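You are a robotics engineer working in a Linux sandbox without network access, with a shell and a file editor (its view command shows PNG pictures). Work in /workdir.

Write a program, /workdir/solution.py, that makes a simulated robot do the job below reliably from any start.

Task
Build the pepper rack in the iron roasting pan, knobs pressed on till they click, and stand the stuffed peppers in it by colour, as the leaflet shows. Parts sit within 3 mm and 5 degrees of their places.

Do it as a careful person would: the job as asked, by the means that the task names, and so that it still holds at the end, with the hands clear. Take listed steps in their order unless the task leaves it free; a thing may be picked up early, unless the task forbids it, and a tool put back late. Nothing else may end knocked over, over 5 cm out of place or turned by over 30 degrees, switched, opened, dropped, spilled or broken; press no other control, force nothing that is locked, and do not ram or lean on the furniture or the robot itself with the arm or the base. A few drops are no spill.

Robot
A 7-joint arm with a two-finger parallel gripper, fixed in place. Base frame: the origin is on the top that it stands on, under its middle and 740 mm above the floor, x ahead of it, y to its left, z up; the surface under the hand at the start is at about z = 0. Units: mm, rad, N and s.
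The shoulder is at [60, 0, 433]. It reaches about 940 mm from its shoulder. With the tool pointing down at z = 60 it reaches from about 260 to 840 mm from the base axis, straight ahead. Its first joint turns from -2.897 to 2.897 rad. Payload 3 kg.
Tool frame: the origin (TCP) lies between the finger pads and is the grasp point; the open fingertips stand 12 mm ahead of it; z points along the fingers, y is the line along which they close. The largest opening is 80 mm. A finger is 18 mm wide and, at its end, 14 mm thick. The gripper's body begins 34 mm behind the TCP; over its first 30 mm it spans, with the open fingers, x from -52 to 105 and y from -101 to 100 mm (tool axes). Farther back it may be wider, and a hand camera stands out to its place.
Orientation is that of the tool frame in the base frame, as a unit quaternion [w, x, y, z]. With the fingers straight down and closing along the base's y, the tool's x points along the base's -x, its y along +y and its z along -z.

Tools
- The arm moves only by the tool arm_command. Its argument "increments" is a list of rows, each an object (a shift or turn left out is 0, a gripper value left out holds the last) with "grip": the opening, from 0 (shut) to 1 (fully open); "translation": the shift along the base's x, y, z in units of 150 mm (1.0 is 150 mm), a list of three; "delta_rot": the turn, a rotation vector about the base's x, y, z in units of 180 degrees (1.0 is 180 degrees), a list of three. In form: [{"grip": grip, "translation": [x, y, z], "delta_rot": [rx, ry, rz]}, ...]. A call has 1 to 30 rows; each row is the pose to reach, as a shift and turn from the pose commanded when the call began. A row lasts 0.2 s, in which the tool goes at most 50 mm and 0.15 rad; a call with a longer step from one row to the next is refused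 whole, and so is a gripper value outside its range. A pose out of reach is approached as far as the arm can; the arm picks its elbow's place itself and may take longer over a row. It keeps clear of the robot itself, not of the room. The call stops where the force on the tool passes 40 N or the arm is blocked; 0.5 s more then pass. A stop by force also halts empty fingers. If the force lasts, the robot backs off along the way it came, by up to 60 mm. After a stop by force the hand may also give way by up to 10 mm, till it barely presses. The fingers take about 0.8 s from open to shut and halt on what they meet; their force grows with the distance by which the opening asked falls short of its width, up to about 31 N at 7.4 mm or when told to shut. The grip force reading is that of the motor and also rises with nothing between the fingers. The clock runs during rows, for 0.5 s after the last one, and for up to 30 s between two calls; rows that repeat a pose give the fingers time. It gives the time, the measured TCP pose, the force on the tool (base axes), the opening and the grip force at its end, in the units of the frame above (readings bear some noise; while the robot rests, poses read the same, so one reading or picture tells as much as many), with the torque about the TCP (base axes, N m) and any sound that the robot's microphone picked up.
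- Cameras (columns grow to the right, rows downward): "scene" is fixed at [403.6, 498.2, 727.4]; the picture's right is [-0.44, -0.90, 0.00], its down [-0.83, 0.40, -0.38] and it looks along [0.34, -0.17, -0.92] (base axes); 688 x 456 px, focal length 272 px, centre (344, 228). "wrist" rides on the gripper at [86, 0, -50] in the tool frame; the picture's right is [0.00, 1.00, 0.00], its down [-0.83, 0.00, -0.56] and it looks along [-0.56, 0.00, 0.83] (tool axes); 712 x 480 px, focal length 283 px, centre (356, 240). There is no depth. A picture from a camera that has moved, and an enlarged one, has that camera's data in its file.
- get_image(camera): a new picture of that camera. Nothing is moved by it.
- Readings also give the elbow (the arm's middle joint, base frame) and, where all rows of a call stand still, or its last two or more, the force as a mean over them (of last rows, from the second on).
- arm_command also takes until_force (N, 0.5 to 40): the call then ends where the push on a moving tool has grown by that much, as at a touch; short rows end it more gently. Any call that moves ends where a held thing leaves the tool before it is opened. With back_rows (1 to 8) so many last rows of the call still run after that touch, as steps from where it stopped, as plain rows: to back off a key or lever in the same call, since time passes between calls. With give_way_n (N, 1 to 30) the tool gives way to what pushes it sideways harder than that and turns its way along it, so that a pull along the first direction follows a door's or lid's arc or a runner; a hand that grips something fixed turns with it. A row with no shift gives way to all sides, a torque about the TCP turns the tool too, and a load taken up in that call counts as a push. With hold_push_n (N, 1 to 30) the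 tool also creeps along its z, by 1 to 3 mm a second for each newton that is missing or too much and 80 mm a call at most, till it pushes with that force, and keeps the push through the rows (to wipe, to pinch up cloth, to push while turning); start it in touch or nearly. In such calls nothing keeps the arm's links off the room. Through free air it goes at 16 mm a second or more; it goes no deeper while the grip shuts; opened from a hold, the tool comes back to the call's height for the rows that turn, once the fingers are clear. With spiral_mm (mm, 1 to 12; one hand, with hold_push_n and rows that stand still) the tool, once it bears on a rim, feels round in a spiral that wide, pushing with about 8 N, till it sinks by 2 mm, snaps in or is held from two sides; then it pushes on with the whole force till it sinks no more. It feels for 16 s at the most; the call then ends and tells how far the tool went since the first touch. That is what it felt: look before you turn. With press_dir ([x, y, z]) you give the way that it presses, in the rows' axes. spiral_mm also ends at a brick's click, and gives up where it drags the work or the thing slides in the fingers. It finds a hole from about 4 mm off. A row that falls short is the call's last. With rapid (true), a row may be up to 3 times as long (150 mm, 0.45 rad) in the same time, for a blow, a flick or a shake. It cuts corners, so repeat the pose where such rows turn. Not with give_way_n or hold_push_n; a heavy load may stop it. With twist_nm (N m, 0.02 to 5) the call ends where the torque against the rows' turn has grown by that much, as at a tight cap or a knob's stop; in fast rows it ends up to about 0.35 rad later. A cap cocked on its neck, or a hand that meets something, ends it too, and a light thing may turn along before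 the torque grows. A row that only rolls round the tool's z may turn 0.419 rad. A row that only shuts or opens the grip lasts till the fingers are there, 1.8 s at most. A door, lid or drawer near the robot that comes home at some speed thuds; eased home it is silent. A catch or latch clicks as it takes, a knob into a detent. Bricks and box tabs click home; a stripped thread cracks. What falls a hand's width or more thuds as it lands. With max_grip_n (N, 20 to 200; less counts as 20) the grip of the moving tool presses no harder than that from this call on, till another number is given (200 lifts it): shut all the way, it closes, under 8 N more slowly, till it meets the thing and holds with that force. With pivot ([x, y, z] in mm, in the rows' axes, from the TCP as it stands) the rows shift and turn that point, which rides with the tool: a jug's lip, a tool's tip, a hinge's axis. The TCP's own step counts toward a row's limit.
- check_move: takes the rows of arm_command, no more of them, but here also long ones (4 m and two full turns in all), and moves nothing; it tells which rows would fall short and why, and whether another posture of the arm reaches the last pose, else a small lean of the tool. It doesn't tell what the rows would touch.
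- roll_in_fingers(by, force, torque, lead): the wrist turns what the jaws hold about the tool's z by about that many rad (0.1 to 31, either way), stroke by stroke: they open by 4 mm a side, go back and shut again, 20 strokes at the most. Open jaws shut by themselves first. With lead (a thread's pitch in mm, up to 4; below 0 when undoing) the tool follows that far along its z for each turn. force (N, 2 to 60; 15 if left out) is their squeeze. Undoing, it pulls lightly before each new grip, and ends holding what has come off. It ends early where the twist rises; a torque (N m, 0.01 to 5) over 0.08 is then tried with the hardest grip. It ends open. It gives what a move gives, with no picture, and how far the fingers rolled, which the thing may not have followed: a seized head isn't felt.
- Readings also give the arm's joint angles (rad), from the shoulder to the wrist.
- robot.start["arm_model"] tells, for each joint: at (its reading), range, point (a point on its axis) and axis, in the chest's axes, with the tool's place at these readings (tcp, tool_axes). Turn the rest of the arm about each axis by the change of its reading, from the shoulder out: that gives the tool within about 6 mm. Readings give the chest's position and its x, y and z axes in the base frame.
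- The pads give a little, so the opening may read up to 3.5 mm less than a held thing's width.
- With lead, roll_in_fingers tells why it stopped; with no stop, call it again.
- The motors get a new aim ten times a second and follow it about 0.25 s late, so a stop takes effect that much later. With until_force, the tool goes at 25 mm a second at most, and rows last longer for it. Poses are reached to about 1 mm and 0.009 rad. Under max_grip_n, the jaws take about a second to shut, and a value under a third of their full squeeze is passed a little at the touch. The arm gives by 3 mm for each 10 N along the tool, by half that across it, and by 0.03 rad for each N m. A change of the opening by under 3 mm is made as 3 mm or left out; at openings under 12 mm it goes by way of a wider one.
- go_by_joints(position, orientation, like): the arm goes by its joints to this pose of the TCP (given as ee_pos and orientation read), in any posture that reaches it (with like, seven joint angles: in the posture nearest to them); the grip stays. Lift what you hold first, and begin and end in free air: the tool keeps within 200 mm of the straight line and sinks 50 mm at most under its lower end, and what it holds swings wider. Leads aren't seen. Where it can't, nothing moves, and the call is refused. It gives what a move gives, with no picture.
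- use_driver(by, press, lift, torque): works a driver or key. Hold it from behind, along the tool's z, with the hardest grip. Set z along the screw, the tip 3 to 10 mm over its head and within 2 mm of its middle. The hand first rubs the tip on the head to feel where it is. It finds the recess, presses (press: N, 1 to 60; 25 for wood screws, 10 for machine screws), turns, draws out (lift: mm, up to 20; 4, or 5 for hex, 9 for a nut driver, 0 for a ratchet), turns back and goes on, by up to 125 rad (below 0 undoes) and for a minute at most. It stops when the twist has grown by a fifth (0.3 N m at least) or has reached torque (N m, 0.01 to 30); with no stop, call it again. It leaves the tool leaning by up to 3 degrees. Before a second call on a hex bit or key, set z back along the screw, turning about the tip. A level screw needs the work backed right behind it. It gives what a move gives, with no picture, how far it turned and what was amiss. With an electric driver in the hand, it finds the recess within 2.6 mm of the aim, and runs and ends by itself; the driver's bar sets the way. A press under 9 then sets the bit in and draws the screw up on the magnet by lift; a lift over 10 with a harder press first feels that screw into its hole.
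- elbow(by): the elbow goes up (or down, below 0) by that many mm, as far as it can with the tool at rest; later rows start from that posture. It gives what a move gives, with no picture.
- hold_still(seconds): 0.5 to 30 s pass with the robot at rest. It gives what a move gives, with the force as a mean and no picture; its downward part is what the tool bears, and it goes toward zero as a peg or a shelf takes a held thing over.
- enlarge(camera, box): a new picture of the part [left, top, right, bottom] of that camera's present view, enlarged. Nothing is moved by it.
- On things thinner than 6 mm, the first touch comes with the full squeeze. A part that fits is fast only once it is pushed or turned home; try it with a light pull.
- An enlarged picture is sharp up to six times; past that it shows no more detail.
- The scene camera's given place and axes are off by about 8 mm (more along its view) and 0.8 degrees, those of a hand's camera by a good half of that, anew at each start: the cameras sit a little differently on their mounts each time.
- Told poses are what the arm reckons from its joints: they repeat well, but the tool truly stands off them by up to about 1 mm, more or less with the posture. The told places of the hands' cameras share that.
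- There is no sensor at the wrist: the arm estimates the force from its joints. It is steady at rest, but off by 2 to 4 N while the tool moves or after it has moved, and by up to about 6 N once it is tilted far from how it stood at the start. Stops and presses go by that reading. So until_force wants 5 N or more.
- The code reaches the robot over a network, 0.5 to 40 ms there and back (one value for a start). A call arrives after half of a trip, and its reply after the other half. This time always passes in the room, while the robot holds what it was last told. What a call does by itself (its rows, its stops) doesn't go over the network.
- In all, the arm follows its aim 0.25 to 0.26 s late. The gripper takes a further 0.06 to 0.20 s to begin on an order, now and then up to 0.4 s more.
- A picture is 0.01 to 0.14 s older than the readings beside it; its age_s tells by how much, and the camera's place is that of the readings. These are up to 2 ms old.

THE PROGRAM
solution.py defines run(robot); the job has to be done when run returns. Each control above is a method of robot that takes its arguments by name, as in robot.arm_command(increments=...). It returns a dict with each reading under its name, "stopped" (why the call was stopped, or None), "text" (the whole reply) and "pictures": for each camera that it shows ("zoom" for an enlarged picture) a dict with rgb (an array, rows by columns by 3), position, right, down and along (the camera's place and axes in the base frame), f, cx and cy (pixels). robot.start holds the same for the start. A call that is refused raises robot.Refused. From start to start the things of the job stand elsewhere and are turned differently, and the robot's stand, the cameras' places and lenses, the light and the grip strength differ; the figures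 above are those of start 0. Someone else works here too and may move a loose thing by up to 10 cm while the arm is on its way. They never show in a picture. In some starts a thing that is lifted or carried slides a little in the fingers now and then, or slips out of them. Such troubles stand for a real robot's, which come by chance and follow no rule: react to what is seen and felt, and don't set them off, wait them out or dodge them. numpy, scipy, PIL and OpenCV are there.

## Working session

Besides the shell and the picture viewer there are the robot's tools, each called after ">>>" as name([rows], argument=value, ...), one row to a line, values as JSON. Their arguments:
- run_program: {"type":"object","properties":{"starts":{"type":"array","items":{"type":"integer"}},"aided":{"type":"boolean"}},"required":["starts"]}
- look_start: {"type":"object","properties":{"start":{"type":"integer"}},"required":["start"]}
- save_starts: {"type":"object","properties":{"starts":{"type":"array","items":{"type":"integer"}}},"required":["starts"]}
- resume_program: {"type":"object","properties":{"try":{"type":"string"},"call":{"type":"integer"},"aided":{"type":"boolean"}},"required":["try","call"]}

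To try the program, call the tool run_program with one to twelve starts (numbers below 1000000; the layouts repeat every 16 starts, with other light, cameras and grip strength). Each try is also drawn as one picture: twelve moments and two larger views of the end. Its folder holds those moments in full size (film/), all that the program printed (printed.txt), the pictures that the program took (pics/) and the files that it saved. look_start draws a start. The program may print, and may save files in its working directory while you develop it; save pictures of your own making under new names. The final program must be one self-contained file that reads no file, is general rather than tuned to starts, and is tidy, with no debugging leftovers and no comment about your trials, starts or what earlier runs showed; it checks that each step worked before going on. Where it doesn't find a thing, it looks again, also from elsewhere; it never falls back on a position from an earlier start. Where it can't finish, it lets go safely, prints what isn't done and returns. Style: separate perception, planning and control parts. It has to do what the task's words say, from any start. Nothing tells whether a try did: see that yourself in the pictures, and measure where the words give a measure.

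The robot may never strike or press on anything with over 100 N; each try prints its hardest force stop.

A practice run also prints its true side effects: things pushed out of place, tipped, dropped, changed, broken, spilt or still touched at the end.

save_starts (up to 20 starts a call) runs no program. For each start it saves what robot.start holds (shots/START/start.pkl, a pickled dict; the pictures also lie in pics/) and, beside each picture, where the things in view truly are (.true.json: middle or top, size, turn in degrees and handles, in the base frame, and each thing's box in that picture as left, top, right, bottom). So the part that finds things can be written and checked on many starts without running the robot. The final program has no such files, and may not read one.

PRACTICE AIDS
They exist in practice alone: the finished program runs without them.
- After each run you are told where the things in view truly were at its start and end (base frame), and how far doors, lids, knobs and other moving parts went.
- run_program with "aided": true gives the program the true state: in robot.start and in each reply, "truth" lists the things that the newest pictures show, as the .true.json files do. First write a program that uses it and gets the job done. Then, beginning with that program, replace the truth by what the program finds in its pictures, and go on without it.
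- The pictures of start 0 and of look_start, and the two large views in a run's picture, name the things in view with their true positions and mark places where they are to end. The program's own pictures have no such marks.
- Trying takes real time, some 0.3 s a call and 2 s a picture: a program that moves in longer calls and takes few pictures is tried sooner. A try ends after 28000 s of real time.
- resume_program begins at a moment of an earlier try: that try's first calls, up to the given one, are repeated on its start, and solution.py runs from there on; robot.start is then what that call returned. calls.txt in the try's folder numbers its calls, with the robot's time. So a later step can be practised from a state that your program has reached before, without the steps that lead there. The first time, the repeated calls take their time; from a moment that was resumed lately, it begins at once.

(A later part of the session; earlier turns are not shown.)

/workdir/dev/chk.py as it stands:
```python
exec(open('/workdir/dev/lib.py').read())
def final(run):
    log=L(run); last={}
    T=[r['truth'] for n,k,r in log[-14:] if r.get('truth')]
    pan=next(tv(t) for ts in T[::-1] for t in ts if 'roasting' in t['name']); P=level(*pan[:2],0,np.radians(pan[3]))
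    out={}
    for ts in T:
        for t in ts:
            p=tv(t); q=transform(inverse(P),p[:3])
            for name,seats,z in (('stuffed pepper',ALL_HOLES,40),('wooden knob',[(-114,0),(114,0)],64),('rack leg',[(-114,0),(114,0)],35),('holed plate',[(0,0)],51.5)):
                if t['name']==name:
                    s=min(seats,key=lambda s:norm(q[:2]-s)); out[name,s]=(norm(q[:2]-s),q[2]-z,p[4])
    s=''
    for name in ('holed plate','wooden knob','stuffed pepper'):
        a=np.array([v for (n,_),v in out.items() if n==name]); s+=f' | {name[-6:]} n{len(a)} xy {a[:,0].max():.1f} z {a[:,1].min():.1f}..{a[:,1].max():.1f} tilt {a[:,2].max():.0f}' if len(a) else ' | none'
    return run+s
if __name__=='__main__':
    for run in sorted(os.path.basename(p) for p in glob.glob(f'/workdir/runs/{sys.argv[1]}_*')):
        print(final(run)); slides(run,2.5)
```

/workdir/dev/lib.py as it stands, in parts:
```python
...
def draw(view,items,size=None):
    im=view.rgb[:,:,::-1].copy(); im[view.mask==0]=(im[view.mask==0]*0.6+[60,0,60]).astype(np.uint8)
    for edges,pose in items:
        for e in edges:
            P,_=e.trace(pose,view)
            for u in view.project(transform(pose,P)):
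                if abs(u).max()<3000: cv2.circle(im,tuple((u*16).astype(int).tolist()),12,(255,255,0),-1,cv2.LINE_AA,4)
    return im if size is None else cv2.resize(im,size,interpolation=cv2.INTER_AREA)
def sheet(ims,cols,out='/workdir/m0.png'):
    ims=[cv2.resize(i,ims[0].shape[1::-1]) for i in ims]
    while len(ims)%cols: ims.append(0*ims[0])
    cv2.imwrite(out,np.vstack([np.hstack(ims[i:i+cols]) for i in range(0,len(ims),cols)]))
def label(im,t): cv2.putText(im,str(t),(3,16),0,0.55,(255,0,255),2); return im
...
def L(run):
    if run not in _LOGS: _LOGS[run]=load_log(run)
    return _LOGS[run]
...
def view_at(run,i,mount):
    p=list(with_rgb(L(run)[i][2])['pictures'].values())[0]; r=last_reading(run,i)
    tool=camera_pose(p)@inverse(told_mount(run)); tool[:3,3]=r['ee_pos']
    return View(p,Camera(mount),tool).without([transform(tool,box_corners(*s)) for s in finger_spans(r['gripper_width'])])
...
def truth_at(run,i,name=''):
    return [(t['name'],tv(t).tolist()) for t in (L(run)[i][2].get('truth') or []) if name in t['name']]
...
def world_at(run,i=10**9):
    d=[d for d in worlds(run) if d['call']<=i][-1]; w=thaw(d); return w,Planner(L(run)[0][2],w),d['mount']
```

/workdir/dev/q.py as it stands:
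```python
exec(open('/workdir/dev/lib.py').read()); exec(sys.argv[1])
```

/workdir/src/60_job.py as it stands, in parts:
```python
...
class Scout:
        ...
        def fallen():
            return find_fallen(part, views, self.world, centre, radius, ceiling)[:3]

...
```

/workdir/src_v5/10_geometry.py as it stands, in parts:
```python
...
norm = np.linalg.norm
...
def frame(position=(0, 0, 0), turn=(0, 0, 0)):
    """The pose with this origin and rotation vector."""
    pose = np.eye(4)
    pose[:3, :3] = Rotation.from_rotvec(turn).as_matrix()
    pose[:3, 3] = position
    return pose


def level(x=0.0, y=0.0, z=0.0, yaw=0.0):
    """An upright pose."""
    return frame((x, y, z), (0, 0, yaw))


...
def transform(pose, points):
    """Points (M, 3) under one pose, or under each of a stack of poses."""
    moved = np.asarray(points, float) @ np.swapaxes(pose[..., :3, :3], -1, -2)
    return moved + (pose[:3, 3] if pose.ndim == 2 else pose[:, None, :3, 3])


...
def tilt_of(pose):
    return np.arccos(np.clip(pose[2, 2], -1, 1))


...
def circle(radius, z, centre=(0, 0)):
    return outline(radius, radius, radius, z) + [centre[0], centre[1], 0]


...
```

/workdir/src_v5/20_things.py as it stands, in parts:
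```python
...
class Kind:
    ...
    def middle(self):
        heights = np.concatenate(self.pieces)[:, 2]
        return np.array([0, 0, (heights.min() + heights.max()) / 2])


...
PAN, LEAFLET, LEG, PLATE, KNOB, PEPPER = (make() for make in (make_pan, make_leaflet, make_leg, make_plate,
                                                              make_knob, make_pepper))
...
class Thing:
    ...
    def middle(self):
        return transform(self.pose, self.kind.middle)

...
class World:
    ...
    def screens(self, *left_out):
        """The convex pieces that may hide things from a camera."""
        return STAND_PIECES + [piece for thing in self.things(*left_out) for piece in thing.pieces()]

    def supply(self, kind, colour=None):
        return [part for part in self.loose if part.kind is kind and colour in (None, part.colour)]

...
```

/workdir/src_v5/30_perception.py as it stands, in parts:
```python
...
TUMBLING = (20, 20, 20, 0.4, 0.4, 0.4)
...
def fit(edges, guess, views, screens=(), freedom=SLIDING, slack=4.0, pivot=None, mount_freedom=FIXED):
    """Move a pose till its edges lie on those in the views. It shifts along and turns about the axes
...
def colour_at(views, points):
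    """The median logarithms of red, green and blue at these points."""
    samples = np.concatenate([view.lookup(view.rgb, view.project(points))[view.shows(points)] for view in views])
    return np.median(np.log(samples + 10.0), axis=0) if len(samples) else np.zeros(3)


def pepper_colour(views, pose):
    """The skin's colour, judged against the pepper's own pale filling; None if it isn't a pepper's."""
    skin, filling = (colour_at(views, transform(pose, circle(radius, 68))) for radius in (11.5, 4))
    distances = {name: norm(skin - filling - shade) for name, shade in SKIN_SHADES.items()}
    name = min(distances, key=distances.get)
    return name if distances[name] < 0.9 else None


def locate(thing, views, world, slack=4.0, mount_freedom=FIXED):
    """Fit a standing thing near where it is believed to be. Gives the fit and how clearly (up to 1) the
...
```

>>> run_program(starts=[124,125,126,127,128,129,130,131], aided=true)

```text
start 124: the program ran to its end; ended at 568 s after 501 calls; force stops 0; side effects: none; picture: runs/023_start124/film.png
truly, at the start (base frame, mm): iron roasting pan middle [336.0, -136.0, 10.0], turned -132.0 degrees; rack leg middle [114.0, -220.0, 38.0], turned -135.0 degrees; rack leg middle [64.0, -269.0, 38.0], turned -135.0 degrees; holed plate middle [146.0, -400.0, 29.0], turned -135.0 degrees; stuffed pepper middle [515.0, 190.0, 40.0], turned -135.0 degrees; stuffed pepper middle [515.0, 111.0, 40.0], turned -135.0 degrees; stuffed pepper middle [436.0, 32.0, 40.0], turned -135.0 degrees; stuffed pepper middle [515.0, 32.0, 40.0], turned -135.0 degrees; stuffed pepper middle [476.0, 151.0, 40.0], turned -135.0 degrees; stuffed pepper middle [397.0, 71.0, 40.0], turned -135.0 degrees; stuffed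 pepper middle [595.0, 111.0, 40.0], turned -135.0 degrees; stuffed pepper middle [476.0, 71.0, 40.0], turned -135.0 degrees; stuffed pepper middle [436.0, 111.0, 40.0], turned -135.0 degrees; stuffed pepper middle [555.0, 151.0, 40.0], turned -135.0 degrees; stuffed pepper middle [476.0, -8.0, 40.0], turned -135.0 degrees; wooden knob middle [45.0, -323.0, 24.0], turned 47.0 degrees
truly, at the end (base frame, mm): iron roasting pan middle [336.0, -136.0, 10.0], turned -132.0 degrees; rack leg middle [412.0, -50.0, 35.0], turned -132.0 degrees; holed plate middle [337.0, -135.0, 52.0], turned -131.0 degrees; stuffed pepper middle [320.0, -221.0, 40.0], turned 154.0 degrees; stuffed pepper middle [353.0, -50.0, 40.0], turned 169.0 degrees; stuffed pepper middle [419.0, -108.0, 40.0], turned -162.0 degrees; stuffed pepper middle [256.0, -162.0, 40.0], turned -177.0 degrees; stuffed pepper middle [353.0, -183.0, 40.0], turned -177.0 degrees; stuffed pepper middle [288.0, -125.0, 40.0], turned -176.0 degrees; stuffed pepper middle [320.0, -87.0, 40.0], turned 168.0 degrees; stuffed pepper middle [387.0, -146.0, 40.0], turned -176.0 degrees; stuffed pepper middle [371.0, -99.0, 40.0], turned -132.0 degrees; stuffed pepper middle [338.0, -136.0, 40.0], turned -131.0 degrees; stuffed pepper middle [305.0, -173.0, 40.0], turned -176.0 degrees; wooden knob middle [261.0, -221.0, 64.0], turned 111.0 degrees; wooden knob middle [412.0, -50.0, 64.0], turned 107.0 degrees
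cpu 54 calls 502 [426] Setback: the red pepper is not where it was.|[500] The rack is built and the peppers stand in it.

start 125: the program ran to its end; ended at 562 s after 465 calls; force stops 0; side effects: none; picture: runs/023_start125/film.png
truly, at the start (base frame, mm): iron roasting pan middle [534.0, 135.0, 10.0], turned -131.0 degrees; rack leg middle [361.0, 28.0, 38.0], turned -135.0 degrees; rack leg middle [312.0, -22.0, 38.0], turned -135.0 degrees; holed plate middle [393.0, -153.0, 29.0], turned -135.0 degrees; stuffed pepper middle [763.0, 438.0, 40.0], turned -135.0 degrees; stuffed pepper middle [763.0, 358.0, 40.0], turned -135.0 degrees; stuffed pepper middle [684.0, 279.0, 40.0], turned -135.0 degrees; stuffed pepper middle [763.0, 279.0, 40.0], turned -135.0 degrees; stuffed pepper middle [723.0, 398.0, 40.0], turned -135.0 degrees; stuffed pepper middle [644.0, 319.0, 40.0], turned -135.0 degrees; stuffed pepper middle [842.0, 358.0, 40.0], turned -135.0 degrees; stuffed pepper middle [723.0, 319.0, 40.0], turned -135.0 degrees; stuffed pepper middle [684.0, 358.0, 40.0], turned -135.0 degrees; stuffed pepper middle [803.0, 398.0, 40.0], turned -135.0 degrees; stuffed pepper middle [723.0, 240.0, 40.0], turned -135.0 degrees; wooden knob middle [291.0, -68.0, 24.0], turned -179.0 degrees
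truly, at the end (base frame, mm): iron roasting pan middle [534.0, 135.0, 10.0], turned -131.0 degrees; holed plate middle [533.0, 135.0, 52.0], turned -131.0 degrees; stuffed pepper middle [616.0, 164.0, 40.0], turned 4.0 degrees; stuffed pepper middle [548.0, 221.0, 40.0], turned -100.0 degrees; stuffed pepper middle [518.0, 50.0, 40.0], turned 154.0 degrees; stuffed pepper middle [451.0, 107.0, 40.0], turned 169.0 degrees; stuffed pepper middle [517.0, 182.0, 40.0], turned -176.0 degrees; stuffed pepper middle [550.0, 87.0, 40.0], turned -176.0 degrees; stuffed pepper middle [483.0, 145.0, 40.0], turned -25.0 degrees; stuffed pepper middle [582.0, 125.0, 40.0], turned -180.0 degrees; stuffed pepper middle [565.0, 173.0, 40.0], turned -130.0 degrees; stuffed pepper middle [532.0, 136.0, 40.0], turned 64.0 degrees; stuffed pepper middle [500.0, 98.0, 40.0], turned -116.0 degrees; wooden knob middle [608.0, 222.0, 64.0], turned 125.0 degrees; wooden knob middle [459.0, 49.0, 64.0], turned 132.0 degrees; rack leaflet middle [789.0, -20.0, 133.0], turned -130.0 degrees
cpu 51 calls 466 [464] The rack is built and the peppers stand in it.

start 126: the program ran to its end; ended at 570 s after 494 calls; force stops 0; side effects: none; picture: runs/023_start126/film.png
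truly, at the start (base frame, mm): iron roasting pan middle [281.0, -91.0, 10.0], turned -130.0 degrees; rack leg middle [114.0, -220.0, 38.0], turned -135.0 degrees; rack leg middle [64.0, -269.0, 38.0], turned -135.0 degrees; holed plate middle [146.0, -400.0, 29.0], turned -135.0 degrees; stuffed pepper middle [516.0, 190.0, 40.0], turned -135.0 degrees; stuffed pepper middle [516.0, 111.0, 40.0], turned -135.0 degrees; stuffed pepper middle [436.0, 32.0, 40.0], turned -135.0 degrees; stuffed pepper middle [515.0, 32.0, 40.0], turned -135.0 degrees; stuffed pepper middle [476.0, 151.0, 40.0], turned -135.0 degrees; stuffed pepper middle [397.0, 71.0, 40.0], turned -135.0 degrees; stuffed pepper middle [595.0, 111.0, 40.0], turned -135.0 degrees; stuffed pepper middle [476.0, 71.0, 40.0], turned -135.0 degrees; stuffed pepper middle [436.0, 111.0, 40.0], turned -135.0 degrees; stuffed pepper middle [555.0, 150.0, 40.0], turned -135.0 degrees; stuffed pepper middle [476.0, -8.0, 40.0], turned -135.0 degrees; wooden knob middle [15.0, -319.0, 24.0], turned 45.0 degrees
truly, at the end (base frame, mm): iron roasting pan middle [281.0, -91.0, 10.0], turned -130.0 degrees; rack leg middle [208.0, -178.0, 35.0], turned -130.0 degrees; holed plate middle [282.0, -92.0, 52.0], turned -130.0 degrees; stuffed pepper middle [201.0, -121.0, 40.0], turned 155.0 degrees; stuffed pepper middle [296.0, -7.0, 40.0], turned 170.0 degrees; stuffed pepper middle [365.0, -63.0, 40.0], turned -175.0 degrees; stuffed pepper middle [266.0, -178.0, 40.0], turned -176.0 degrees; stuffed pepper middle [333.0, -102.0, 40.0], turned -160.0 degrees; stuffed pepper middle [299.0, -140.0, 40.0], turned -160.0 degrees; stuffed pepper middle [232.0, -83.0, 40.0], turned -175.0 degrees; stuffed pepper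 middle [265.0, -45.0, 40.0], turned -160.0 degrees; stuffed pepper middle [283.0, -92.0, 40.0], turned -131.0 degrees; stuffed pepper middle [249.0, -130.0, 40.0], turned -176.0 degrees; stuffed pepper middle [314.0, -54.0, 40.0], turned -131.0 degrees; wooden knob middle [355.0, -5.0, 64.0], turned 155.0 degrees; wooden knob middle [208.0, -178.0, 64.0], turned -141.0 degrees
cpu 51 calls 495 [493] The rack is built and the peppers stand in it.

start 127: the program ran to its end; ended at 638 s after 473 calls; force stops 0; side effects: none; picture: runs/023_start127/film.png
truly, at the start (base frame, mm): iron roasting pan middle [264.0, 178.0, 10.0], turned -89.0 degrees; rack leg middle [215.0, -27.0, 38.0], turned -89.0 degrees; rack leg middle [216.0, -97.0, 38.0], turned -89.0 degrees; holed plate middle [366.0, -129.0, 29.0], turned -89.0 degrees; stuffed pepper middle [230.0, 549.0, 40.0], turned -90.0 degrees; stuffed pepper middle [286.0, 493.0, 40.0], turned -90.0 degrees; stuffed pepper middle [286.0, 381.0, 40.0], turned -90.0 degrees; stuffed pepper middle [342.0, 437.0, 40.0], turned -90.0 degrees; stuffed pepper middle [230.0, 493.0, 40.0], turned -90.0 degrees; stuffed pepper middle [230.0, 381.0, 40.0], turned -90.0 degrees; stuffed pepper middle [342.0, 549.0, 40.0], turned -90.0 degrees; stuffed pepper middle [286.0, 437.0, 40.0], turned -90.0 degrees; stuffed pepper middle [230.0, 437.0, 40.0], turned -90.0 degrees; stuffed pepper middle [286.0, 549.0, 40.0], turned -90.0 degrees; stuffed pepper middle [342.0, 381.0, 40.0], turned -90.0 degrees; wooden knob middle [245.0, -170.0, 24.0], turned 1.0 degrees
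truly, at the end (base frame, mm): iron roasting pan middle [264.0, 178.0, 10.0], turned -89.0 degrees; rack leg middle [265.0, 64.0, 35.0], turned -89.0 degrees; rack leg middle [262.0, 293.0, 35.0], turned -89.0 degrees; holed plate middle [366.0, -129.0, 29.0], turned -89.0 degrees; stuffed pepper middle [230.0, 549.0, 40.0], turned -90.0 degrees; stuffed pepper middle [286.0, 493.0, 40.0], turned -90.0 degrees; stuffed pepper middle [286.0, 381.0, 40.0], turned -90.0 degrees; stuffed pepper middle [342.0, 437.0, 40.0], turned -90.0 degrees; stuffed pepper middle [230.0, 493.0, 40.0], turned -90.0 degrees; stuffed pepper middle [230.0, 381.0, 40.0], turned -90.0 degrees; stuffed pepper middle [342.0, 549.0, 40.0], turned -90.0 degrees; stuffed pepper middle [286.0, 437.0, 40.0], turned -90.0 degrees; stuffed pepper middle [230.0, 437.0, 40.0], turned -90.0 degrees; stuffed pepper middle [286.0, 549.0, 40.0], turned -90.0 degrees; stuffed pepper middle [342.0, 381.0, 40.0], turned -90.0 degrees; wooden knob middle [245.0, -170.0, 24.0], turned 1.0 degrees
cpu 165 calls 474 ve a leg.|[383] Setback: no way was found to move a leg.|[405] Setback: no way was found to move a leg.|[427] Setback: no way was found to move a leg.|[449] Setback: no way was found to move a leg.|[471] Setback: no way was found to move a leg.|[471] Giving up: too many attempts brought no progress.

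start 128: the program ran to its end; ended at 584 s after 484 calls; force stops 0; side effects: none; picture: runs/023_start128/film.png
truly, at the start (base frame, mm): iron roasting pan middle [543.0, 153.0, 10.0], turned -136.0 degrees; rack leg middle [361.0, 28.0, 38.0], turned -135.0 degrees; rack leg middle [312.0, -22.0, 38.0], turned -135.0 degrees; holed plate middle [393.0, -153.0, 29.0], turned -135.0 degrees; stuffed pepper middle [763.0, 438.0, 40.0], turned -135.0 degrees; stuffed pepper middle [763.0, 358.0, 40.0], turned -135.0 degrees; stuffed pepper middle [684.0, 279.0, 40.0], turned -135.0 degrees; stuffed pepper middle [763.0, 279.0, 40.0], turned -135.0 degrees; stuffed pepper middle [723.0, 398.0, 40.0], turned -135.0 degrees; stuffed pepper middle [644.0, 319.0, 40.0], turned -135.0 degrees; stuffed pepper middle [842.0, 358.0, 40.0], turned -135.0 degrees; stuffed pepper middle [723.0, 319.0, 40.0], turned -135.0 degrees; stuffed pepper middle [684.0, 358.0, 40.0], turned -135.0 degrees; stuffed pepper middle [803.0, 398.0, 40.0], turned -135.0 degrees; stuffed pepper middle [723.0, 240.0, 40.0], turned -135.0 degrees; wooden knob middle [275.0, -76.0, 24.0], turned -110.0 degrees
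truly, at the end (base frame, mm): iron roasting pan middle [543.0, 153.0, 10.0], turned -136.0 degrees; holed plate middle [542.0, 152.0, 52.0], turned -136.0 degrees; stuffed pepper middle [627.0, 173.0, 40.0], turned 14.0 degrees; stuffed pepper middle [566.0, 236.0, 40.0], turned -106.0 degrees; stuffed pepper middle [518.0, 70.0, 40.0], turned -30.0 degrees; stuffed pepper middle [458.0, 132.0, 40.0], turned 164.0 degrees; stuffed pepper middle [590.0, 139.0, 40.0], turned 179.0 degrees; stuffed pepper middle [555.0, 103.0, 40.0], turned 179.0 degrees; stuffed pepper middle [493.0, 166.0, 40.0], turned -31.0 degrees; stuffed pepper middle [529.0, 202.0, 40.0], turned 179.0 degrees; stuffed pepper middle [543.0, 152.0, 40.0], turned -136.0 degrees; stuffed pepper middle [507.0, 118.0, 40.0], turned 60.0 degrees; stuffed pepper middle [578.0, 189.0, 40.0], turned -121.0 degrees; wooden knob middle [461.0, 74.0, 64.0], turned -81.0 degrees; wooden knob middle [625.0, 232.0, 64.0], turned -121.0 degrees; rack leaflet middle [788.0, -7.0, 133.0], turned -125.0 degrees
cpu 54 calls 485 [483] The rack is built and the peppers stand in it.

start 129: the program ran to its end; ended at 542 s after 472 calls; force stops 0; side effects: none; picture: runs/023_start129/film.png
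truly, at the start (base frame, mm): iron roasting pan middle [278.0, -95.0, 10.0], turned -137.0 degrees; rack leg middle [114.0, -220.0, 38.0], turned -135.0 degrees; rack leg middle [64.0, -269.0, 38.0], turned -135.0 degrees; holed plate middle [146.0, -400.0, 29.0], turned -135.0 degrees; stuffed pepper middle [516.0, 190.0, 40.0], turned -135.0 degrees; stuffed pepper middle [516.0, 111.0, 40.0], turned -135.0 degrees; stuffed pepper middle [436.0, 32.0, 40.0], turned -135.0 degrees; stuffed pepper middle [515.0, 32.0, 40.0], turned -135.0 degrees; stuffed pepper middle [476.0, 151.0, 40.0], turned -135.0 degrees; stuffed pepper middle [397.0, 71.0, 40.0], turned -135.0 degrees; stuffed pepper middle [595.0, 111.0, 40.0], turned -135.0 degrees; stuffed pepper middle [476.0, 71.0, 40.0], turned -135.0 degrees; stuffed pepper middle [436.0, 111.0, 40.0], turned -135.0 degrees; stuffed pepper middle [555.0, 150.0, 40.0], turned -135.0 degrees; stuffed pepper middle [476.0, -8.0, 40.0], turned -135.0 degrees; wooden knob middle [28.0, -337.0, 24.0], turned 25.0 degrees
truly, at the end (base frame, mm): iron roasting pan middle [278.0, -95.0, 10.0], turned -137.0 degrees; rack leg middle [195.0, -173.0, 35.0], turned -137.0 degrees; holed plate middle [279.0, -95.0, 52.0], turned -136.0 degrees; stuffed pepper middle [364.0, -75.0, 40.0], turned 149.0 degrees; stuffed pepper middle [194.0, -115.0, 40.0], turned 163.0 degrees; stuffed pepper middle [255.0, -179.0, 40.0], turned 178.0 degrees; stuffed pepper middle [304.0, -11.0, 40.0], turned 178.0 degrees; stuffed pepper middle [328.0, -111.0, 40.0], turned 178.0 degrees; stuffed pepper middle [291.0, -144.0, 40.0], turned -167.0 degrees; stuffed pepper middle [267.0, -46.0, 40.0], turned 164.0 degrees; stuffed pepper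 middle [230.0, -80.0, 40.0], turned -166.0 degrees; stuffed pepper middle [316.0, -61.0, 40.0], turned -136.0 degrees; stuffed pepper middle [243.0, -129.0, 40.0], turned -167.0 degrees; stuffed pepper middle [278.0, -95.0, 40.0], turned -121.0 degrees; wooden knob middle [362.0, -17.0, 64.0], turned 114.0 degrees; wooden knob middle [195.0, -173.0, 64.0], turned -148.0 degrees
cpu 51 calls 473 [471] The rack is built and the peppers stand in it.

start 130: the program ran to its end; ended at 697 s after 594 calls; force stops 0; side effects: none; picture: runs/023_start130/film.png
truly, at the start (base frame, mm): iron roasting pan middle [396.0, 0.0, 10.0], turned -141.0 degrees; rack leg middle [217.0, -113.0, 38.0], turned -138.0 degrees; rack leg middle [165.0, -160.0, 38.0], turned -138.0 degrees; holed plate middle [239.0, -295.0, 29.0], turned -138.0 degrees; stuffed pepper middle [622.0, 296.0, 40.0], turned -135.0 degrees; stuffed pepper middle [622.0, 217.0, 40.0], turned -135.0 degrees; stuffed pepper middle [542.0, 138.0, 40.0], turned -135.0 degrees; stuffed pepper middle [622.0, 138.0, 40.0], turned -135.0 degrees; stuffed pepper middle [582.0, 257.0, 40.0], turned -135.0 degrees; stuffed pepper middle [503.0, 177.0, 40.0], turned -135.0 degrees; stuffed pepper middle [701.0, 217.0, 40.0], turned -135.0 degrees; stuffed pepper middle [582.0, 177.0, 40.0], turned -135.0 degrees; stuffed pepper middle [542.0, 217.0, 40.0], turned -135.0 degrees; stuffed pepper middle [661.0, 257.0, 40.0], turned -135.0 degrees; stuffed pepper middle [582.0, 98.0, 40.0], turned -135.0 degrees; wooden knob middle [105.0, -225.0, 24.0], turned -76.0 degrees
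truly, at the end (base frame, mm): iron roasting pan middle [396.0, 0.0, 10.0], turned -141.0 degrees; holed plate middle [396.0, 0.0, 52.0], turned -141.0 degrees; stuffed pepper middle [310.0, -12.0, 40.0], turned 141.0 degrees; stuffed pepper middle [481.0, 14.0, 40.0], turned 160.0 degrees; stuffed pepper middle [427.0, 82.0, 40.0], turned 159.0 degrees; stuffed pepper middle [365.0, -81.0, 40.0], turned 160.0 degrees; stuffed pepper middle [404.0, -50.0, 40.0], turned 174.0 degrees; stuffed pepper middle [442.0, -18.0, 40.0], turned 174.0 degrees; stuffed pepper middle [348.0, 18.0, 40.0], turned 159.0 degrees; stuffed pepper middle [387.0, 49.0, 40.0], turned 174.0 degrees; stuffed pepper middle [396.0, 0.0, 40.0], turned -141.0 degrees; stuffed pepper middle [435.0, 32.0, 40.0], turned -126.0 degrees; stuffed pepper middle [358.0, -31.0, 40.0], turned -141.0 degrees; wooden knob middle [308.0, -72.0, 64.0], turned -22.0 degrees; wooden knob middle [485.0, 72.0, 64.0], turned 35.0 degrees; rack leaflet middle [631.0, -196.0, 133.0], turned -135.0 degrees
cpu 76 calls 595 [137] Setback: the leg did not go home.|[170] Setback: a move ended early: stopped in row 4: the held thing le|[593] The rack is built and the peppers stand in it.

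start 131: the program ran to its end; ended at 547 s after 491 calls; force stops 0; side effects: none; picture: runs/023_start131/film.png
truly, at the start (base frame, mm): iron roasting pan middle [373.0, -78.0, 10.0], turned 135.0 degrees; rack leg middle [136.0, -172.0, 38.0], turned -135.0 degrees; rack leg middle [86.0, -222.0, 38.0], turned -135.0 degrees; holed plate middle [167.0, -353.0, 29.0], turned -135.0 degrees; stuffed pepper middle [551.0, 225.0, 40.0], turned -135.0 degrees; stuffed pepper middle [551.0, 146.0, 40.0], turned -135.0 degrees; stuffed pepper middle [472.0, 67.0, 40.0], turned -135.0 degrees; stuffed pepper middle [551.0, 67.0, 40.0], turned -135.0 degrees; stuffed pepper middle [511.0, 186.0, 40.0], turned -135.0 degrees; stuffed pepper middle [432.0, 107.0, 40.0], turned -135.0 degrees; stuffed pepper middle [630.0, 146.0, 40.0], turned -135.0 degrees; stuffed pepper middle [511.0, 107.0, 40.0], turned -135.0 degrees; stuffed pepper middle [472.0, 146.0, 40.0], turned -135.0 degrees; stuffed pepper middle [590.0, 186.0, 40.0], turned -135.0 degrees; stuffed pepper middle [511.0, 27.0, 40.0], turned -135.0 degrees; wooden knob middle [37.0, -271.0, 24.0], turned 45.0 degrees
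truly, at the end (base frame, mm): iron roasting pan middle [373.0, -78.0, 10.0], turned 135.0 degrees; holed plate middle [372.0, -78.0, 52.0], turned -46.0 degrees; stuffed pepper middle [288.0, -54.0, 40.0], turned -120.0 degrees; stuffed pepper middle [351.0, 8.0, 40.0], turned -106.0 degrees; stuffed pepper middle [392.0, -163.0, 40.0], turned -106.0 degrees; stuffed pepper middle [456.0, -100.0, 40.0], turned -106.0 degrees; stuffed pepper middle [420.0, -65.0, 40.0], turned -91.0 degrees; stuffed pepper middle [386.0, -28.0, 40.0], turned -95.0 degrees; stuffed pepper middle [323.0, -89.0, 40.0], turned -106.0 degrees; stuffed pepper middle [357.0, -126.0, 40.0], turned -91.0 degrees; stuffed pepper middle [372.0, -77.0, 40.0], turned -151.0 degrees; stuffed pepper middle [407.0, -113.0, 40.0], turned -151.0 degrees; stuffed pepper middle [337.0, -42.0, 40.0], turned -151.0 degrees; wooden knob middle [293.0, 4.0, 64.0], turned 91.0 degrees; wooden knob middle [452.0, -160.0, 64.0], turned 134.0 degrees; rack leaflet middle [495.0, -315.0, 133.0], turned -134.0 degrees
cpu 52 calls 492 [490] The rack is built and the peppers stand in it.
```

```bash
cd /workdir && grep -v "  pan " runs/023_start127/out.txt | cut -c1-190 | sed -n 8,32p; echo; grep -v "  pan " runs/023_start130/out.txt | cut -c1-190 | sed -n 8,40p; OMP_NUM_THREADS=1 python dev/chk.py 023 2>&1 | cut -c1-220
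```

```text
[45] find pepper 11 of 11 ['g[230, 381, 5]', 'g[342, 550, 5]', 'r[230, 550, 5]', 'r[342, 438, 5]', 'g[286, 438, 5]', 'y[286, 550, 5]', 'y[342, 382, 5]', 'g[230, 494, 5]', 'r[286, 382, 5]', '
[53] TAKE leg 6.9 [18.0, -30.0, 0.0] [-70.0, -30.0] [0.0, 0.0, 56.0]  74.3
[54]  see leg sup 0.87 clear 0.84 doubt 0.10 [0.2, 0.2] -0.5
[68]  hand leg sup 0.80 doubt 0.19 [0.0, 0.2, -0.2] [-0.0, -0.0, 0.1]
[73]  seated [0.1, -0.0, -0.2] [] True
[85]  refit leg sup 0.83 clear 0.54 doubt 0.22 ev 195 [263, 304, 18] az93 tilt157 3
[89] TAKE leg 3.4 [11.0, -42.0, 0.0] [-17.0, -42.0] [0.0, 0.0, 43.0]  113.2
[90]  see leg sup 0.79 clear 0.81 doubt 0.12 [0.1, 0.2] -0.4
[100]  hand leg sup 0.83 doubt 0.15 [-0.0, 0.4, -0.1] [-0.0, -0.0, -0.1]
[105]  seated [0.3, 0.1, -0.0] [] True
[120]  refit leg sup 0.92 clear 0.89 doubt 0.12 ev 236 [266, 64, 35] az0 tilt0 3
[120] Setback: no way was found to move a leg.
[138] find leg 0 of 2 [] | [(0.19, 0.39, 205, 249), (0.35, 0.4, 197, 412), (0.18, 0.42, 206, 224), (0.2, 0.39, 206, 193), (0.16, 0.37, 321, 234)]
[138] fallen leg 140 5 0.44/0.50[277, 344, -6] az95 tilt110 0.41/0.54[252, 343, -3] az97 tilt105 0.62/-0.73[270, 354, -5] az-94 tilt7
[147]  refit leg sup 0.64 clear 0.49 doubt 0.73 ev 49 [288, 321, -7] az-90 tilt101 3
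[156]  refit leg sup 0.64 clear 0.47 doubt 0.18 ev 104 [259, 321, 26] az-90 tilt100 3
[156]  see green pepper sup 0.96 clear 0.93 doubt 0.12 [0.5, 0.3] 0.0
[156]  see red pepper sup 1.00 clear 0.89 doubt 0.12 [0.3, 0.3] 0.0
[156]  see green pepper sup 1.00 clear 0.82 doubt 0.12 [0.3, 0.1] 0.0
[156]  see yellow pepper sup 1.00 clear 0.86 doubt 0.19 [0.3, 0.2] 0.0
[156]  see red pepper sup 1.00 clear 0.89 doubt 0.12 [0.3, 0.2] 0.0
[156]  see yellow pepper sup 1.00 clear 0.83 doubt 0.19 [0.4, 0.5] 0.0
[160] TAKE leg 15.6 [33.0, 2.0, 1.0] [38.0, -8.0] [9.4, 0.0, 50.2] phi-98 slantFalse to [263, 283, 24] az-89 tilt90 209.0
[161] Setback: the leg is not where it was.
[174] find leg 0 of 2 [] | [(0.21, 0.42, 209, 242), (0.23, 0.39, 322, 243), (0.36, 0.4, 198, 413), (0.36, 0.4, 198, 434), (0.24, 0.32, 322, 260)]

[45] find knob 0 of 1 [] | [(0.39, 0.77, 61, -303), (0.41, 0.52, 114, -232)]
[49] find knob 0 of 1 [] | [(0.46, 0.75, 52, -309), (0.59, 0.0, 113, -227)]
[53] find pepper 11 of 11 ['g[582, 257, 5]', 'g[581, 177, 5]', 'y[542, 217, 5]', 'r[542, 138, 5]', 'r[621, 296, 5]', 'r[621, 137, 5]', 'r[621, 217, 5]', 'g[502, 178, 5]', 'y[581, 98, 5]', 'g
[56] find pepper 11 of 11 ['g[700, 217, 5]', 'g[582, 257, 5]', 'r[621, 217, 5]', 'y[660, 257, 5]', 'r[621, 139, 5]', 'r[542, 139, 5]', 'g[582, 178, 5]', 'r[621, 296, 5]', 'y[581, 99, 5]', 'g
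[73] find knob 0 of 2 [] | [(0.48, 0.82, 45, -303)]
[73] fallen knob 140 5 0.85/0.84[40, -307, 13] az-138 tilt88 0.47/0.84[105, -226, 44] az0 tilt0 0.86/0.84[40, -307, 13] az-138 tilt88
[82]  refit knob sup 0.93 clear 0.84 doubt 0.15 ev 183 [40, -306, 14] az-138 tilt87 3
[82]  see plate sup 0.98 clear 0.90 doubt 0.09 [0.1, 0.1] -0.1
[82]  see leg sup 0.99 clear 0.90 doubt 0.13 [-0.2, 0.6] -0.2
[82]  see leg sup 0.97 clear 0.88 doubt 0.12 [-0.2, 0.6] -0.2
[82]  see knob sup 1.00 clear 0.87 doubt 0.11 [0.3, 0.0] 0.0
[86] TAKE leg 6.3 [3.0, -30.0, -0.0] [-46.0, -30.0] [0.0, 0.0, 56.0]  119.9
[87]  see leg sup 0.86 clear 0.88 doubt 0.06 [0.8, 0.9] 0.3
[97]  hand leg sup 0.82 doubt 0.22 [0.0, 0.5, 0.1] [-0.0, -0.0, -0.0]
[102]  seated [-0.5, -0.2, -0.2] [] True
[114]  refit leg sup 0.74 clear 0.91 doubt 0.15 ev 180 [486, 72, 35] az0 tilt0 3
[119] TAKE leg 2.8 [9.0, -42.0, 0.0] [-36.0, -42.0] [0.0, 0.0, 43.0]  156.4
[120]  see leg sup 0.82 clear 0.79 doubt 0.08 [0.6, 0.0] 0.2
[131]  hand leg sup 0.69 doubt 0.22 [0.0, 0.6, 0.4] [0.0, 0.0, -0.5]
[137] Setback: the leg did not go home.
[140]  hand leg sup 0.72 doubt 0.22 [0.0, 0.6, 0.3] [-0.0, 0.0, -0.4]
[146]  seated [-1.6, -1.3, 0.1] [] True
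[159]  refit leg sup 0.78 clear 0.91 doubt 0.23 ev 182 [308, -70, 35] az0 tilt0 3
[163] TAKE plate 1.4 [11.0, -0.0, 0.0] [-52.0, -0.0] [0.0, 0.0, 3.0]  201.5
[164]  see plate sup 0.97 clear 0.88 doubt 0.08 [-0.4, 0.1] -0.0
[170] Setback: a move ended early: stopped in row 4: the held thing left the tool; the commanded pose is now the measured one.
[185] find plate 1 of 2 ['[240, -295, 22]'] | [(1.0, 0.96, 240, -295), (0.69, 0.76, 250, -344), (0.78, 0.72, 277, -262), (0.76, 0.7, 202, -328), (0.63, 0.6, 287, -311)]
[194]  refit plate sup 1.00 clear 0.88 doubt 0.14 ev 601 [239, -295, 28] az0 tilt0 3
[194]  see knob sup 0.99 clear 0.76 doubt 0.15 [0.0, 0.2] 0.0
[194]  see plate sup 1.00 clear 0.96 doubt 0.08 [0.1, 0.0] 0.0
[198] TAKE plate 1.7 [10.0, -0.0, 0.0] [-52.0, -0.0] [0.0, 0.0, 3.0]  237.6
[199]  see plate sup 0.95 clear 0.89 doubt 0.10 [-0.4, -0.0] -0.1
[209]  hand plate sup 0.92 doubt 0.08 [-0.3, -0.1, 0.3] [-0.4, 0.0, -0.2]
023_start124 |  plate n1 xy 1.4 z 0.5..0.5 tilt 0 | n knob n1 xy 1.3 z 0.0..0.0 tilt 0 | pepper n11 xy 2.9 z 0.0..0.0 tilt 0
  023_start124 stuffed pepper calls 224 234 235 236 first [-0.1  0.2  3.1  0.   0.  -0.4] last [-1.   0.5 12.2  0.   0.  -0.4]
023_start125 |  plate n1 xy 1.0 z 0.5..0.5 tilt 0 | n knob n2 xy 1.2 z 0.0..0.0 tilt 0 | pepper n11 xy 2.2 z 0.0..0.0 tilt 0
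  023_start125 stuffed pepper calls 219 227 228 230 first [ 0.  -1.6  3.1  0.  -1.   0. ] last [-0.1 -1.8 12.2  0.  -1.   0. ]
023_start126 |  plate n1 xy 1.4 z 0.5..0.5 tilt 0 | n knob n2 xy 1.5 z 0.0..0.0 tilt 0 | pepper n11 xy 2.9 z 0.0..0.0 tilt 0
  023_start126 stuffed pepper calls 242 251 252 254 first [ 0.1 -0.1  3.5  0.   0.   0. ] last [-1.  -0.1 11.9  0.   0.   0. ]
023_start127 |  plate n1 xy 323.5 z -22.5..-22.5 tilt 0 | n knob n1 xy 235.0 z -40.0..-40.0 tilt 0 | pepper n2 xy 185.1 z 0.0..0.0 tilt 0
023_start128 |  plate n1 xy 1.4 z 0.5..0.5 tilt 0 | n knob n2 xy 0.2 z 0.0..0.0 tilt 0 | pepper n11 xy 1.9 z 0.0..0.0 tilt 0
  023_start128 stuffed pepper calls 224 232 233 236 first [-0.3 -1.2  3.2  0.  -1.  -0.1] last [-1.9 -0.3 12.1  0.  -1.  -0.1]
023_start129 |  plate n1 xy 1.0 z 0.5..0.5 tilt 0 | n knob n2 xy 0.7 z 0.0..0.0 tilt 0 | pepper n11 xy 2.0 z 0.0..0.0 tilt 0
  023_start129 holed plate calls 116 120 123 125 first [ 0.8  0.2  0.3  0.1  7.  -0.4] last [-0.1 -0.  -0.3 -0.4  0.  -0.4]
  023_start129 stuffed pepper calls 226 234 235 236 first [-0.5 -0.1  3.1  0.  -1.   0. ] last [ 0.  -0.2 12.   0.  -1.   0. ]
023_start130 |  plate n1 xy 0.0 z 0.5..0.5 tilt 0 | n knob n2 xy 0.6 z 0.0..0.0 tilt 0 | pepper n11 xy 1.4 z 0.0..0.0 tilt 0
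  023_start130 stuffed pepper calls 341 349 350 353 first [-0.5  0.2  3.4  0.   0.   0. ] last [-1.2 -0.  11.7  0.   0.   0. ]
023_start131 |  plate n1 xy 1.0 z 0.5..0.5 tilt 0 | n knob n2 xy 2.1 z 0.0..0.0 tilt 0 | pepper n11 xy 3.0 z 0.0..0.0 tilt 0
  023_start131 rack leg calls 52 57 61 68 first [ 2.9  0.3 -0.1 -0.1  5.   0. ] last [ 0.2  0.8 -0.1 -0.3  0.   0. ]
  023_start131 wooden knob calls 162 164 166 177 first [-1.5 -0.4 -0.   0.   5.   0. ] last [-1.8 -0.3  0.9  0.   3.   0. ]
  023_start131 stuffed pepper calls 244 255 256 256 first [ 0.1 -0.7 11.8  0.   0.   0. ] last [ 0.1 -0.7 11.8  0.   0.   0. ]
```

```bash
cd /workdir && cat > dev/r2.py <<'EOF'
exec(open('/workdir/dev/lib.py').read())
run='023_start127'
w,pl,m=world_at(run,60)
idx=[i for i in range(74,86) if L(run)[i][0] in('enlarge','get_image')]
vs=[view_at(run,i,m) for i in idx]
seat=min(w.steps[0],key=lambda s:norm(s.pose[:2,3]-(263,293)))
w.loose=[p for p in w.loose if p.kind is not LEG]
part=Thing(LEG,seat.pose)
print(idx,truth_at(run,85,'leg'))
items=[]
for pose in [part.pose]+[part.pose@mv for mv in LEG.fallen.lookalikes]:
    r=fit(LEG.all_edges,pose,vs,w.screens(part),TUMBLING,5.0,pose@frame(LEG.middle)); print(r.support,r.evidence,transform(r.pose,LEG.middle),np.degrees(tilt_of(r.pose))); items.append(r.pose)
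sheet([draw(v,[(LEG.all_edges,p)],(534,360)) for p in items for v in vs],3)
EOF
OMP_NUM_THREADS=1 python dev/r2.py
```

```text
[79, 82, 85] [('rack leg', [215.0, -27.0, 38.0, -89.0, 0.0]), ('rack leg', [262.0, 293.0, 35.0, -89.0, 0.0])]
0.7869674185463659 192.24289996182642 [262.93 293.13  35.4 ] 0.43354515383087655
0.8109452736318408 194.86461630892506 [262.94 304.43  17.6 ] 157.33952876212345
```

View /workdir/m0.png

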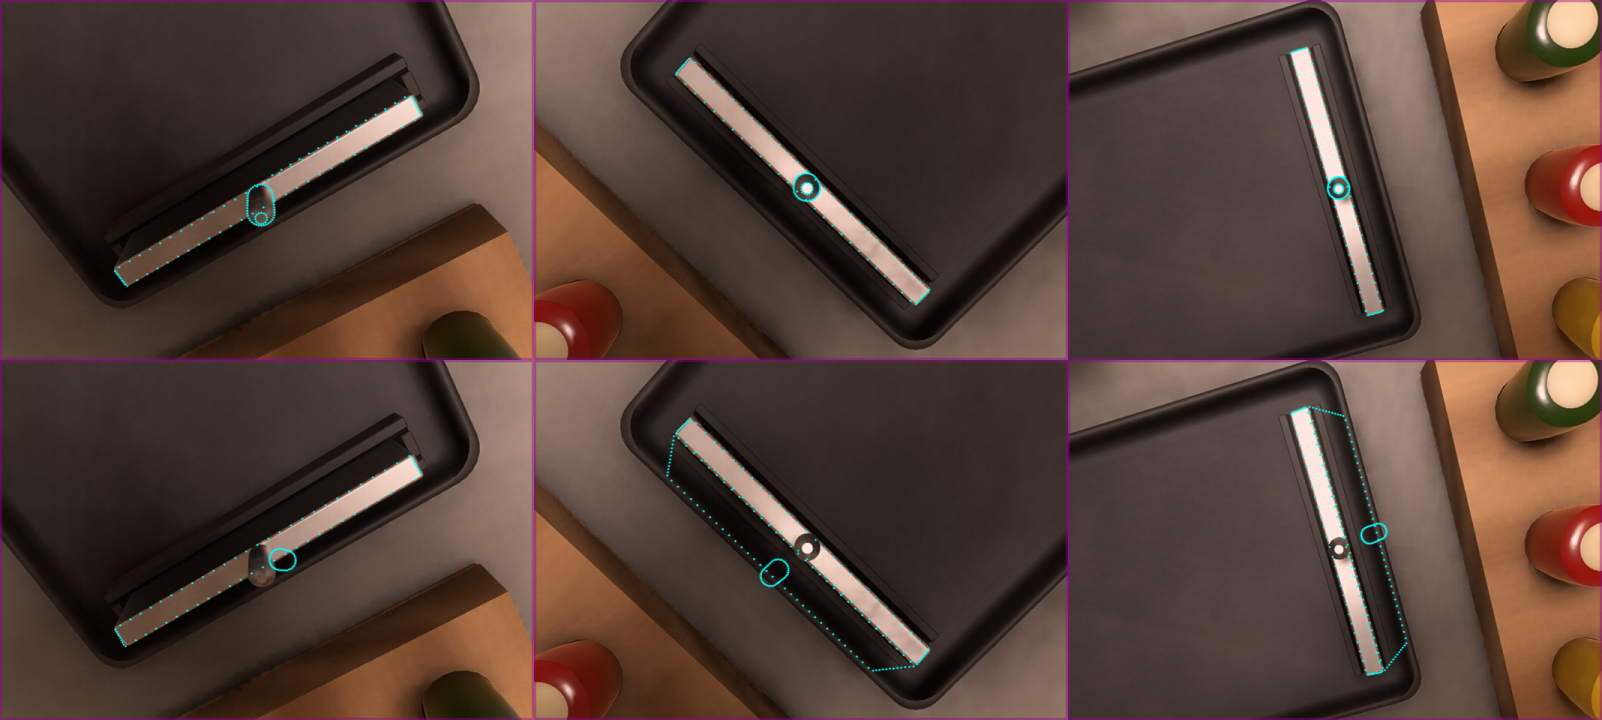

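```bash
cd /workdir && sed -n 1,200p runs/023_start130/out.txt | grep -n "  pan \|find pan\|find plate\|see plate\|seated\|home" | cut -c1-150 | head -16; OMP_NUM_THREADS=1 python dev/q.py "
calls('023_start130',128,147)
print(truth_at('023_start130',131,'pan'),truth_at('023_start130',131,'leg'),truth_at('023_start130',136,'leg'))
print([xyt(d['pan']) for d in worlds('023_start130')][:8])
" | cut -c1-250; grep -v "  pan " runs/023_start124/out.txt | grep -B3 -A8 "Setback" | cut -c1-200
```

```text
1:[16] find pan 1 of 1 ['[395, -1, 0]'] | [(0.98, 0.92, 395, -1), (0.57, 0.59, 430, 27), (0.72, 0.34, 375, -18), (0.6, 0.26, 630, 191)]
2:[16] find plate 1 of 1 ['[239, -295, 22]'] | [(0.98, 0.93, 239, -295), (0.77, 0.7, 202, -328), (0.74, 0.65, 276, -262), (0.67, 0.7, 228, -247)]
4:[38]  see plate sup 0.99 clear 0.95 doubt 0.22 [0.4, 0.3] 0.1
10:[53]  pan 1 1.00/0.11/112 ([1.4, 1.0], 0.1)
13:[60]  pan 1 1.00/0.11/112 ([-0.1, -0.1], -0.0)
17:[82]  see plate sup 0.98 clear 0.90 doubt 0.09 [0.1, 0.1] -0.1
24:[98]  pan 1 0.81/0.12/67 0.85/0.10/74 ([1.4, 1.4], -0.0)
25:[102]  seated [-0.5, -0.2, -0.2] [] True
30:[132]  pan 1 0.90/0.11/55 ([1.0, 0.6], 0.1)
31:[137] Setback: the leg did not go home.
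33:[141]  pan 1 0.91/0.11/55 ([0.0, 0.1], -0.0)
34:[146]  seated [-1.6, -1.3, 0.1] [] True
37:[164]  see plate sup 0.97 clear 0.88 doubt 0.08 [-0.4, 0.1] -0.0
39:[175]  pan 1 0.93/0.12/83 ([-0.1, -0.3], -0.0)
40:[185] find plate 1 of 2 ['[240, -295, 22]'] | [(1.0, 0.96, 240, -295), (0.69, 0.76, 250, -344), (0.78, 0.72, 277, -262), (0.76, 0.7, 202, -328), (0
43:[194]  see plate sup 1.00 clear 0.96 doubt 0.08 [0.1, 0.0] 0.0
128 arm_comm 3  166.5 [165.4, -179.7, 121.4] [0.8, -0.6, -1.2] 7.6    
129 check_mo 15  None None None None    every row is in reach
130 arm_comm 15  170.4 [308.9, -68.9, 118.3] [1.8, -0.7, -1.4] 7.6    
131 enlarge
132 enlarge
133 arm_comm 3  171.8 [310.1, -68.8, 75.4] [1.0, -2.0, -1.2] 7.6    
134 arm_comm 2  172.7 [309.5, -68.9, 76.2] [1.8, -0.5, -1.1] 7.6    
135 arm_comm 2  173.6 [309.2, -68.9, 74.9] [0.9, -1.6, -0.1] 7.6    
136 arm_comm 13 {'until_force': 10.0} 175.4 [308.8, -68.8, 62.7] [1.7, -1.4, 1.5] 7.6  stopped in row 6: the force on the tool changed by as much as was asked; the commanded pose now lies on the row's line, as far along as the tool got  
137 arm_comm 3  176.5 [309.4, -68.9, 118.1] [1.5, 0.0, -1.6] 7.6    
138 check_mo 2  None None None None    every row is in reach
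139 arm_comm 2  177.5 [309.3, -68.9, 117.7] [1.3, 0.0, -1.4] 7.6    
140 enlarge
141 enlarge
142 arm_comm 3  178.8 [309.7, -69.2, 75.2] [2.5, -0.5, -2.0] 7.6    
143 arm_comm 2  179.8 [309.5, -68.4, 76.3] [1.5, -0.7, -0.8] 7.6    
144 arm_comm 2  180.7 [309.3, -69.2, 75.6] [1.6, -1.8, -1.1] 7.6    
145 arm_comm 15 {'until_force': 10.0} 182.6 [308.8, -68.8, 61.9] [1.4, -1.7, -1.4] 7.6  stopped in row 7: the force on the tool changed by as much as was asked; the commanded pose now lies on the row's line, as far along as the tool got  
146 arm_comm 3 {'hold_push_n': 10.0, 'spiral_mm': 5.0, 'press_dir': [0, 0, -1]} 186.1 [308.0, -70.2, 47.8] [1.0, -0.7, 1.8] 7.6  stopped in row 3: it sank and bears again, or is held from two sides; the commanded pose is now the measured one  
[('iron roasting pan', [396.0, 0.0, 10.0, -141.0, 0.0])] [('rack leg', [485.0, 72.0, 35.0, -141.0, 0.0]), ('rack leg', [308.0, -69.0, 106.0, -141.0, 1.0])] [('rack leg', [485.0, 72.0, 35.0, -141.0, 0.0]), ('rack leg', [309.0, -69.0, 50.0, -141.0, 1.0
[array([ 396.3,    0.3,    0. , -141.3]), array([ 397.7,    1.7,    0. , -141.3]), array([ 398.7,    2.4,    0. , -141.3]), array([ 398.6,    2.1,    0. , -141.3]), array([ 398.5,    2.5,    0. , -141.3]), array([ 398.5,    2.5,    0. , -141.3]), arr
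[421]  see red pepper sup 1.00 clear 0.71 doubt 0.08 [-1.3, -0.0] 0.0
[425] TAKE red pepper 2.0 [-5.0, -0.0, 0.0] [-1.0, -0.0] [0.0, 0.0, 62.0]  486.2
[426]  see red pepper sup 1.00 clear 0.84 doubt 0.05 [-0.5, -0.3] 0.0
[426] Setback: the red pepper is not where it was.
[439] find pepper 1 of 2 ['r[436, 32, 5]'] | [(0.93, 0.95, 436, 32)]
[448]  see red pepper sup 0.88 clear 0.93 doubt 0.05 [0.2, 0.1] 0.0
[448]  see red pepper sup 0.93 clear 0.95 doubt 0.12 [-0.2, -0.1] 0.0
[452] TAKE red pepper 2.0 [7.0, -12.0, 0.0] [-1.0, -12.0] [0.0, 0.0, 62.0]  514.0
[453]  see red pepper sup 1.00 clear 0.83 doubt 0.04 [-0.4, 0.2] 0.0
[469]  seated [0.3, -0.1, -0.1] [] True
[473]  see red pepper sup 1.00 clear 0.73 doubt 0.10 [-1.2, -0.1] 0.0
[477] TAKE red pepper 2.2 [-5.0, -12.0, 0.0] [-25.0, -12.0] [0.0, 0.0, 62.0]  542.6
```

```bash
cd /workdir && cat > dev/r3.py <<'EOF'
exec(open('/workdir/dev/lib.py').read())
run='023_start130'; ims=[]
for i in (53,98,132):
    w,pl,m=world_at(run,max(i,83)); v=view_at(run,i,m)
    T=level(396,0,0,np.radians(-141.3))
    ims.append(label(draw(v,[(PAN.edges,T)]),i))
run='023_start124'; w,pl,m=world_at(run,426); v=view_at(run,426,m)
p=min(w.supply(PEPPER,'red'),key=lambda p:norm(p.middle[:2]-(436,32))); r,c=locate(p,[v],w,4)
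skin, filling = (colour_at([v], transform(r.pose, circle(radius, 68))) for radius in (11.5, 4)); print(skin,filling,skin-filling,pepper_colour([v],r.pose))
ims.append(draw(v,[(PEPPER.edges,r.pose)]))
sheet(ims,2)
EOF
OMP_NUM_THREADS=1 python dev/r3.py
```

```text
[4.7  3.85 3.6 ] [5.06 4.84 4.43] [-0.36 -0.99 -0.83] yellow
```

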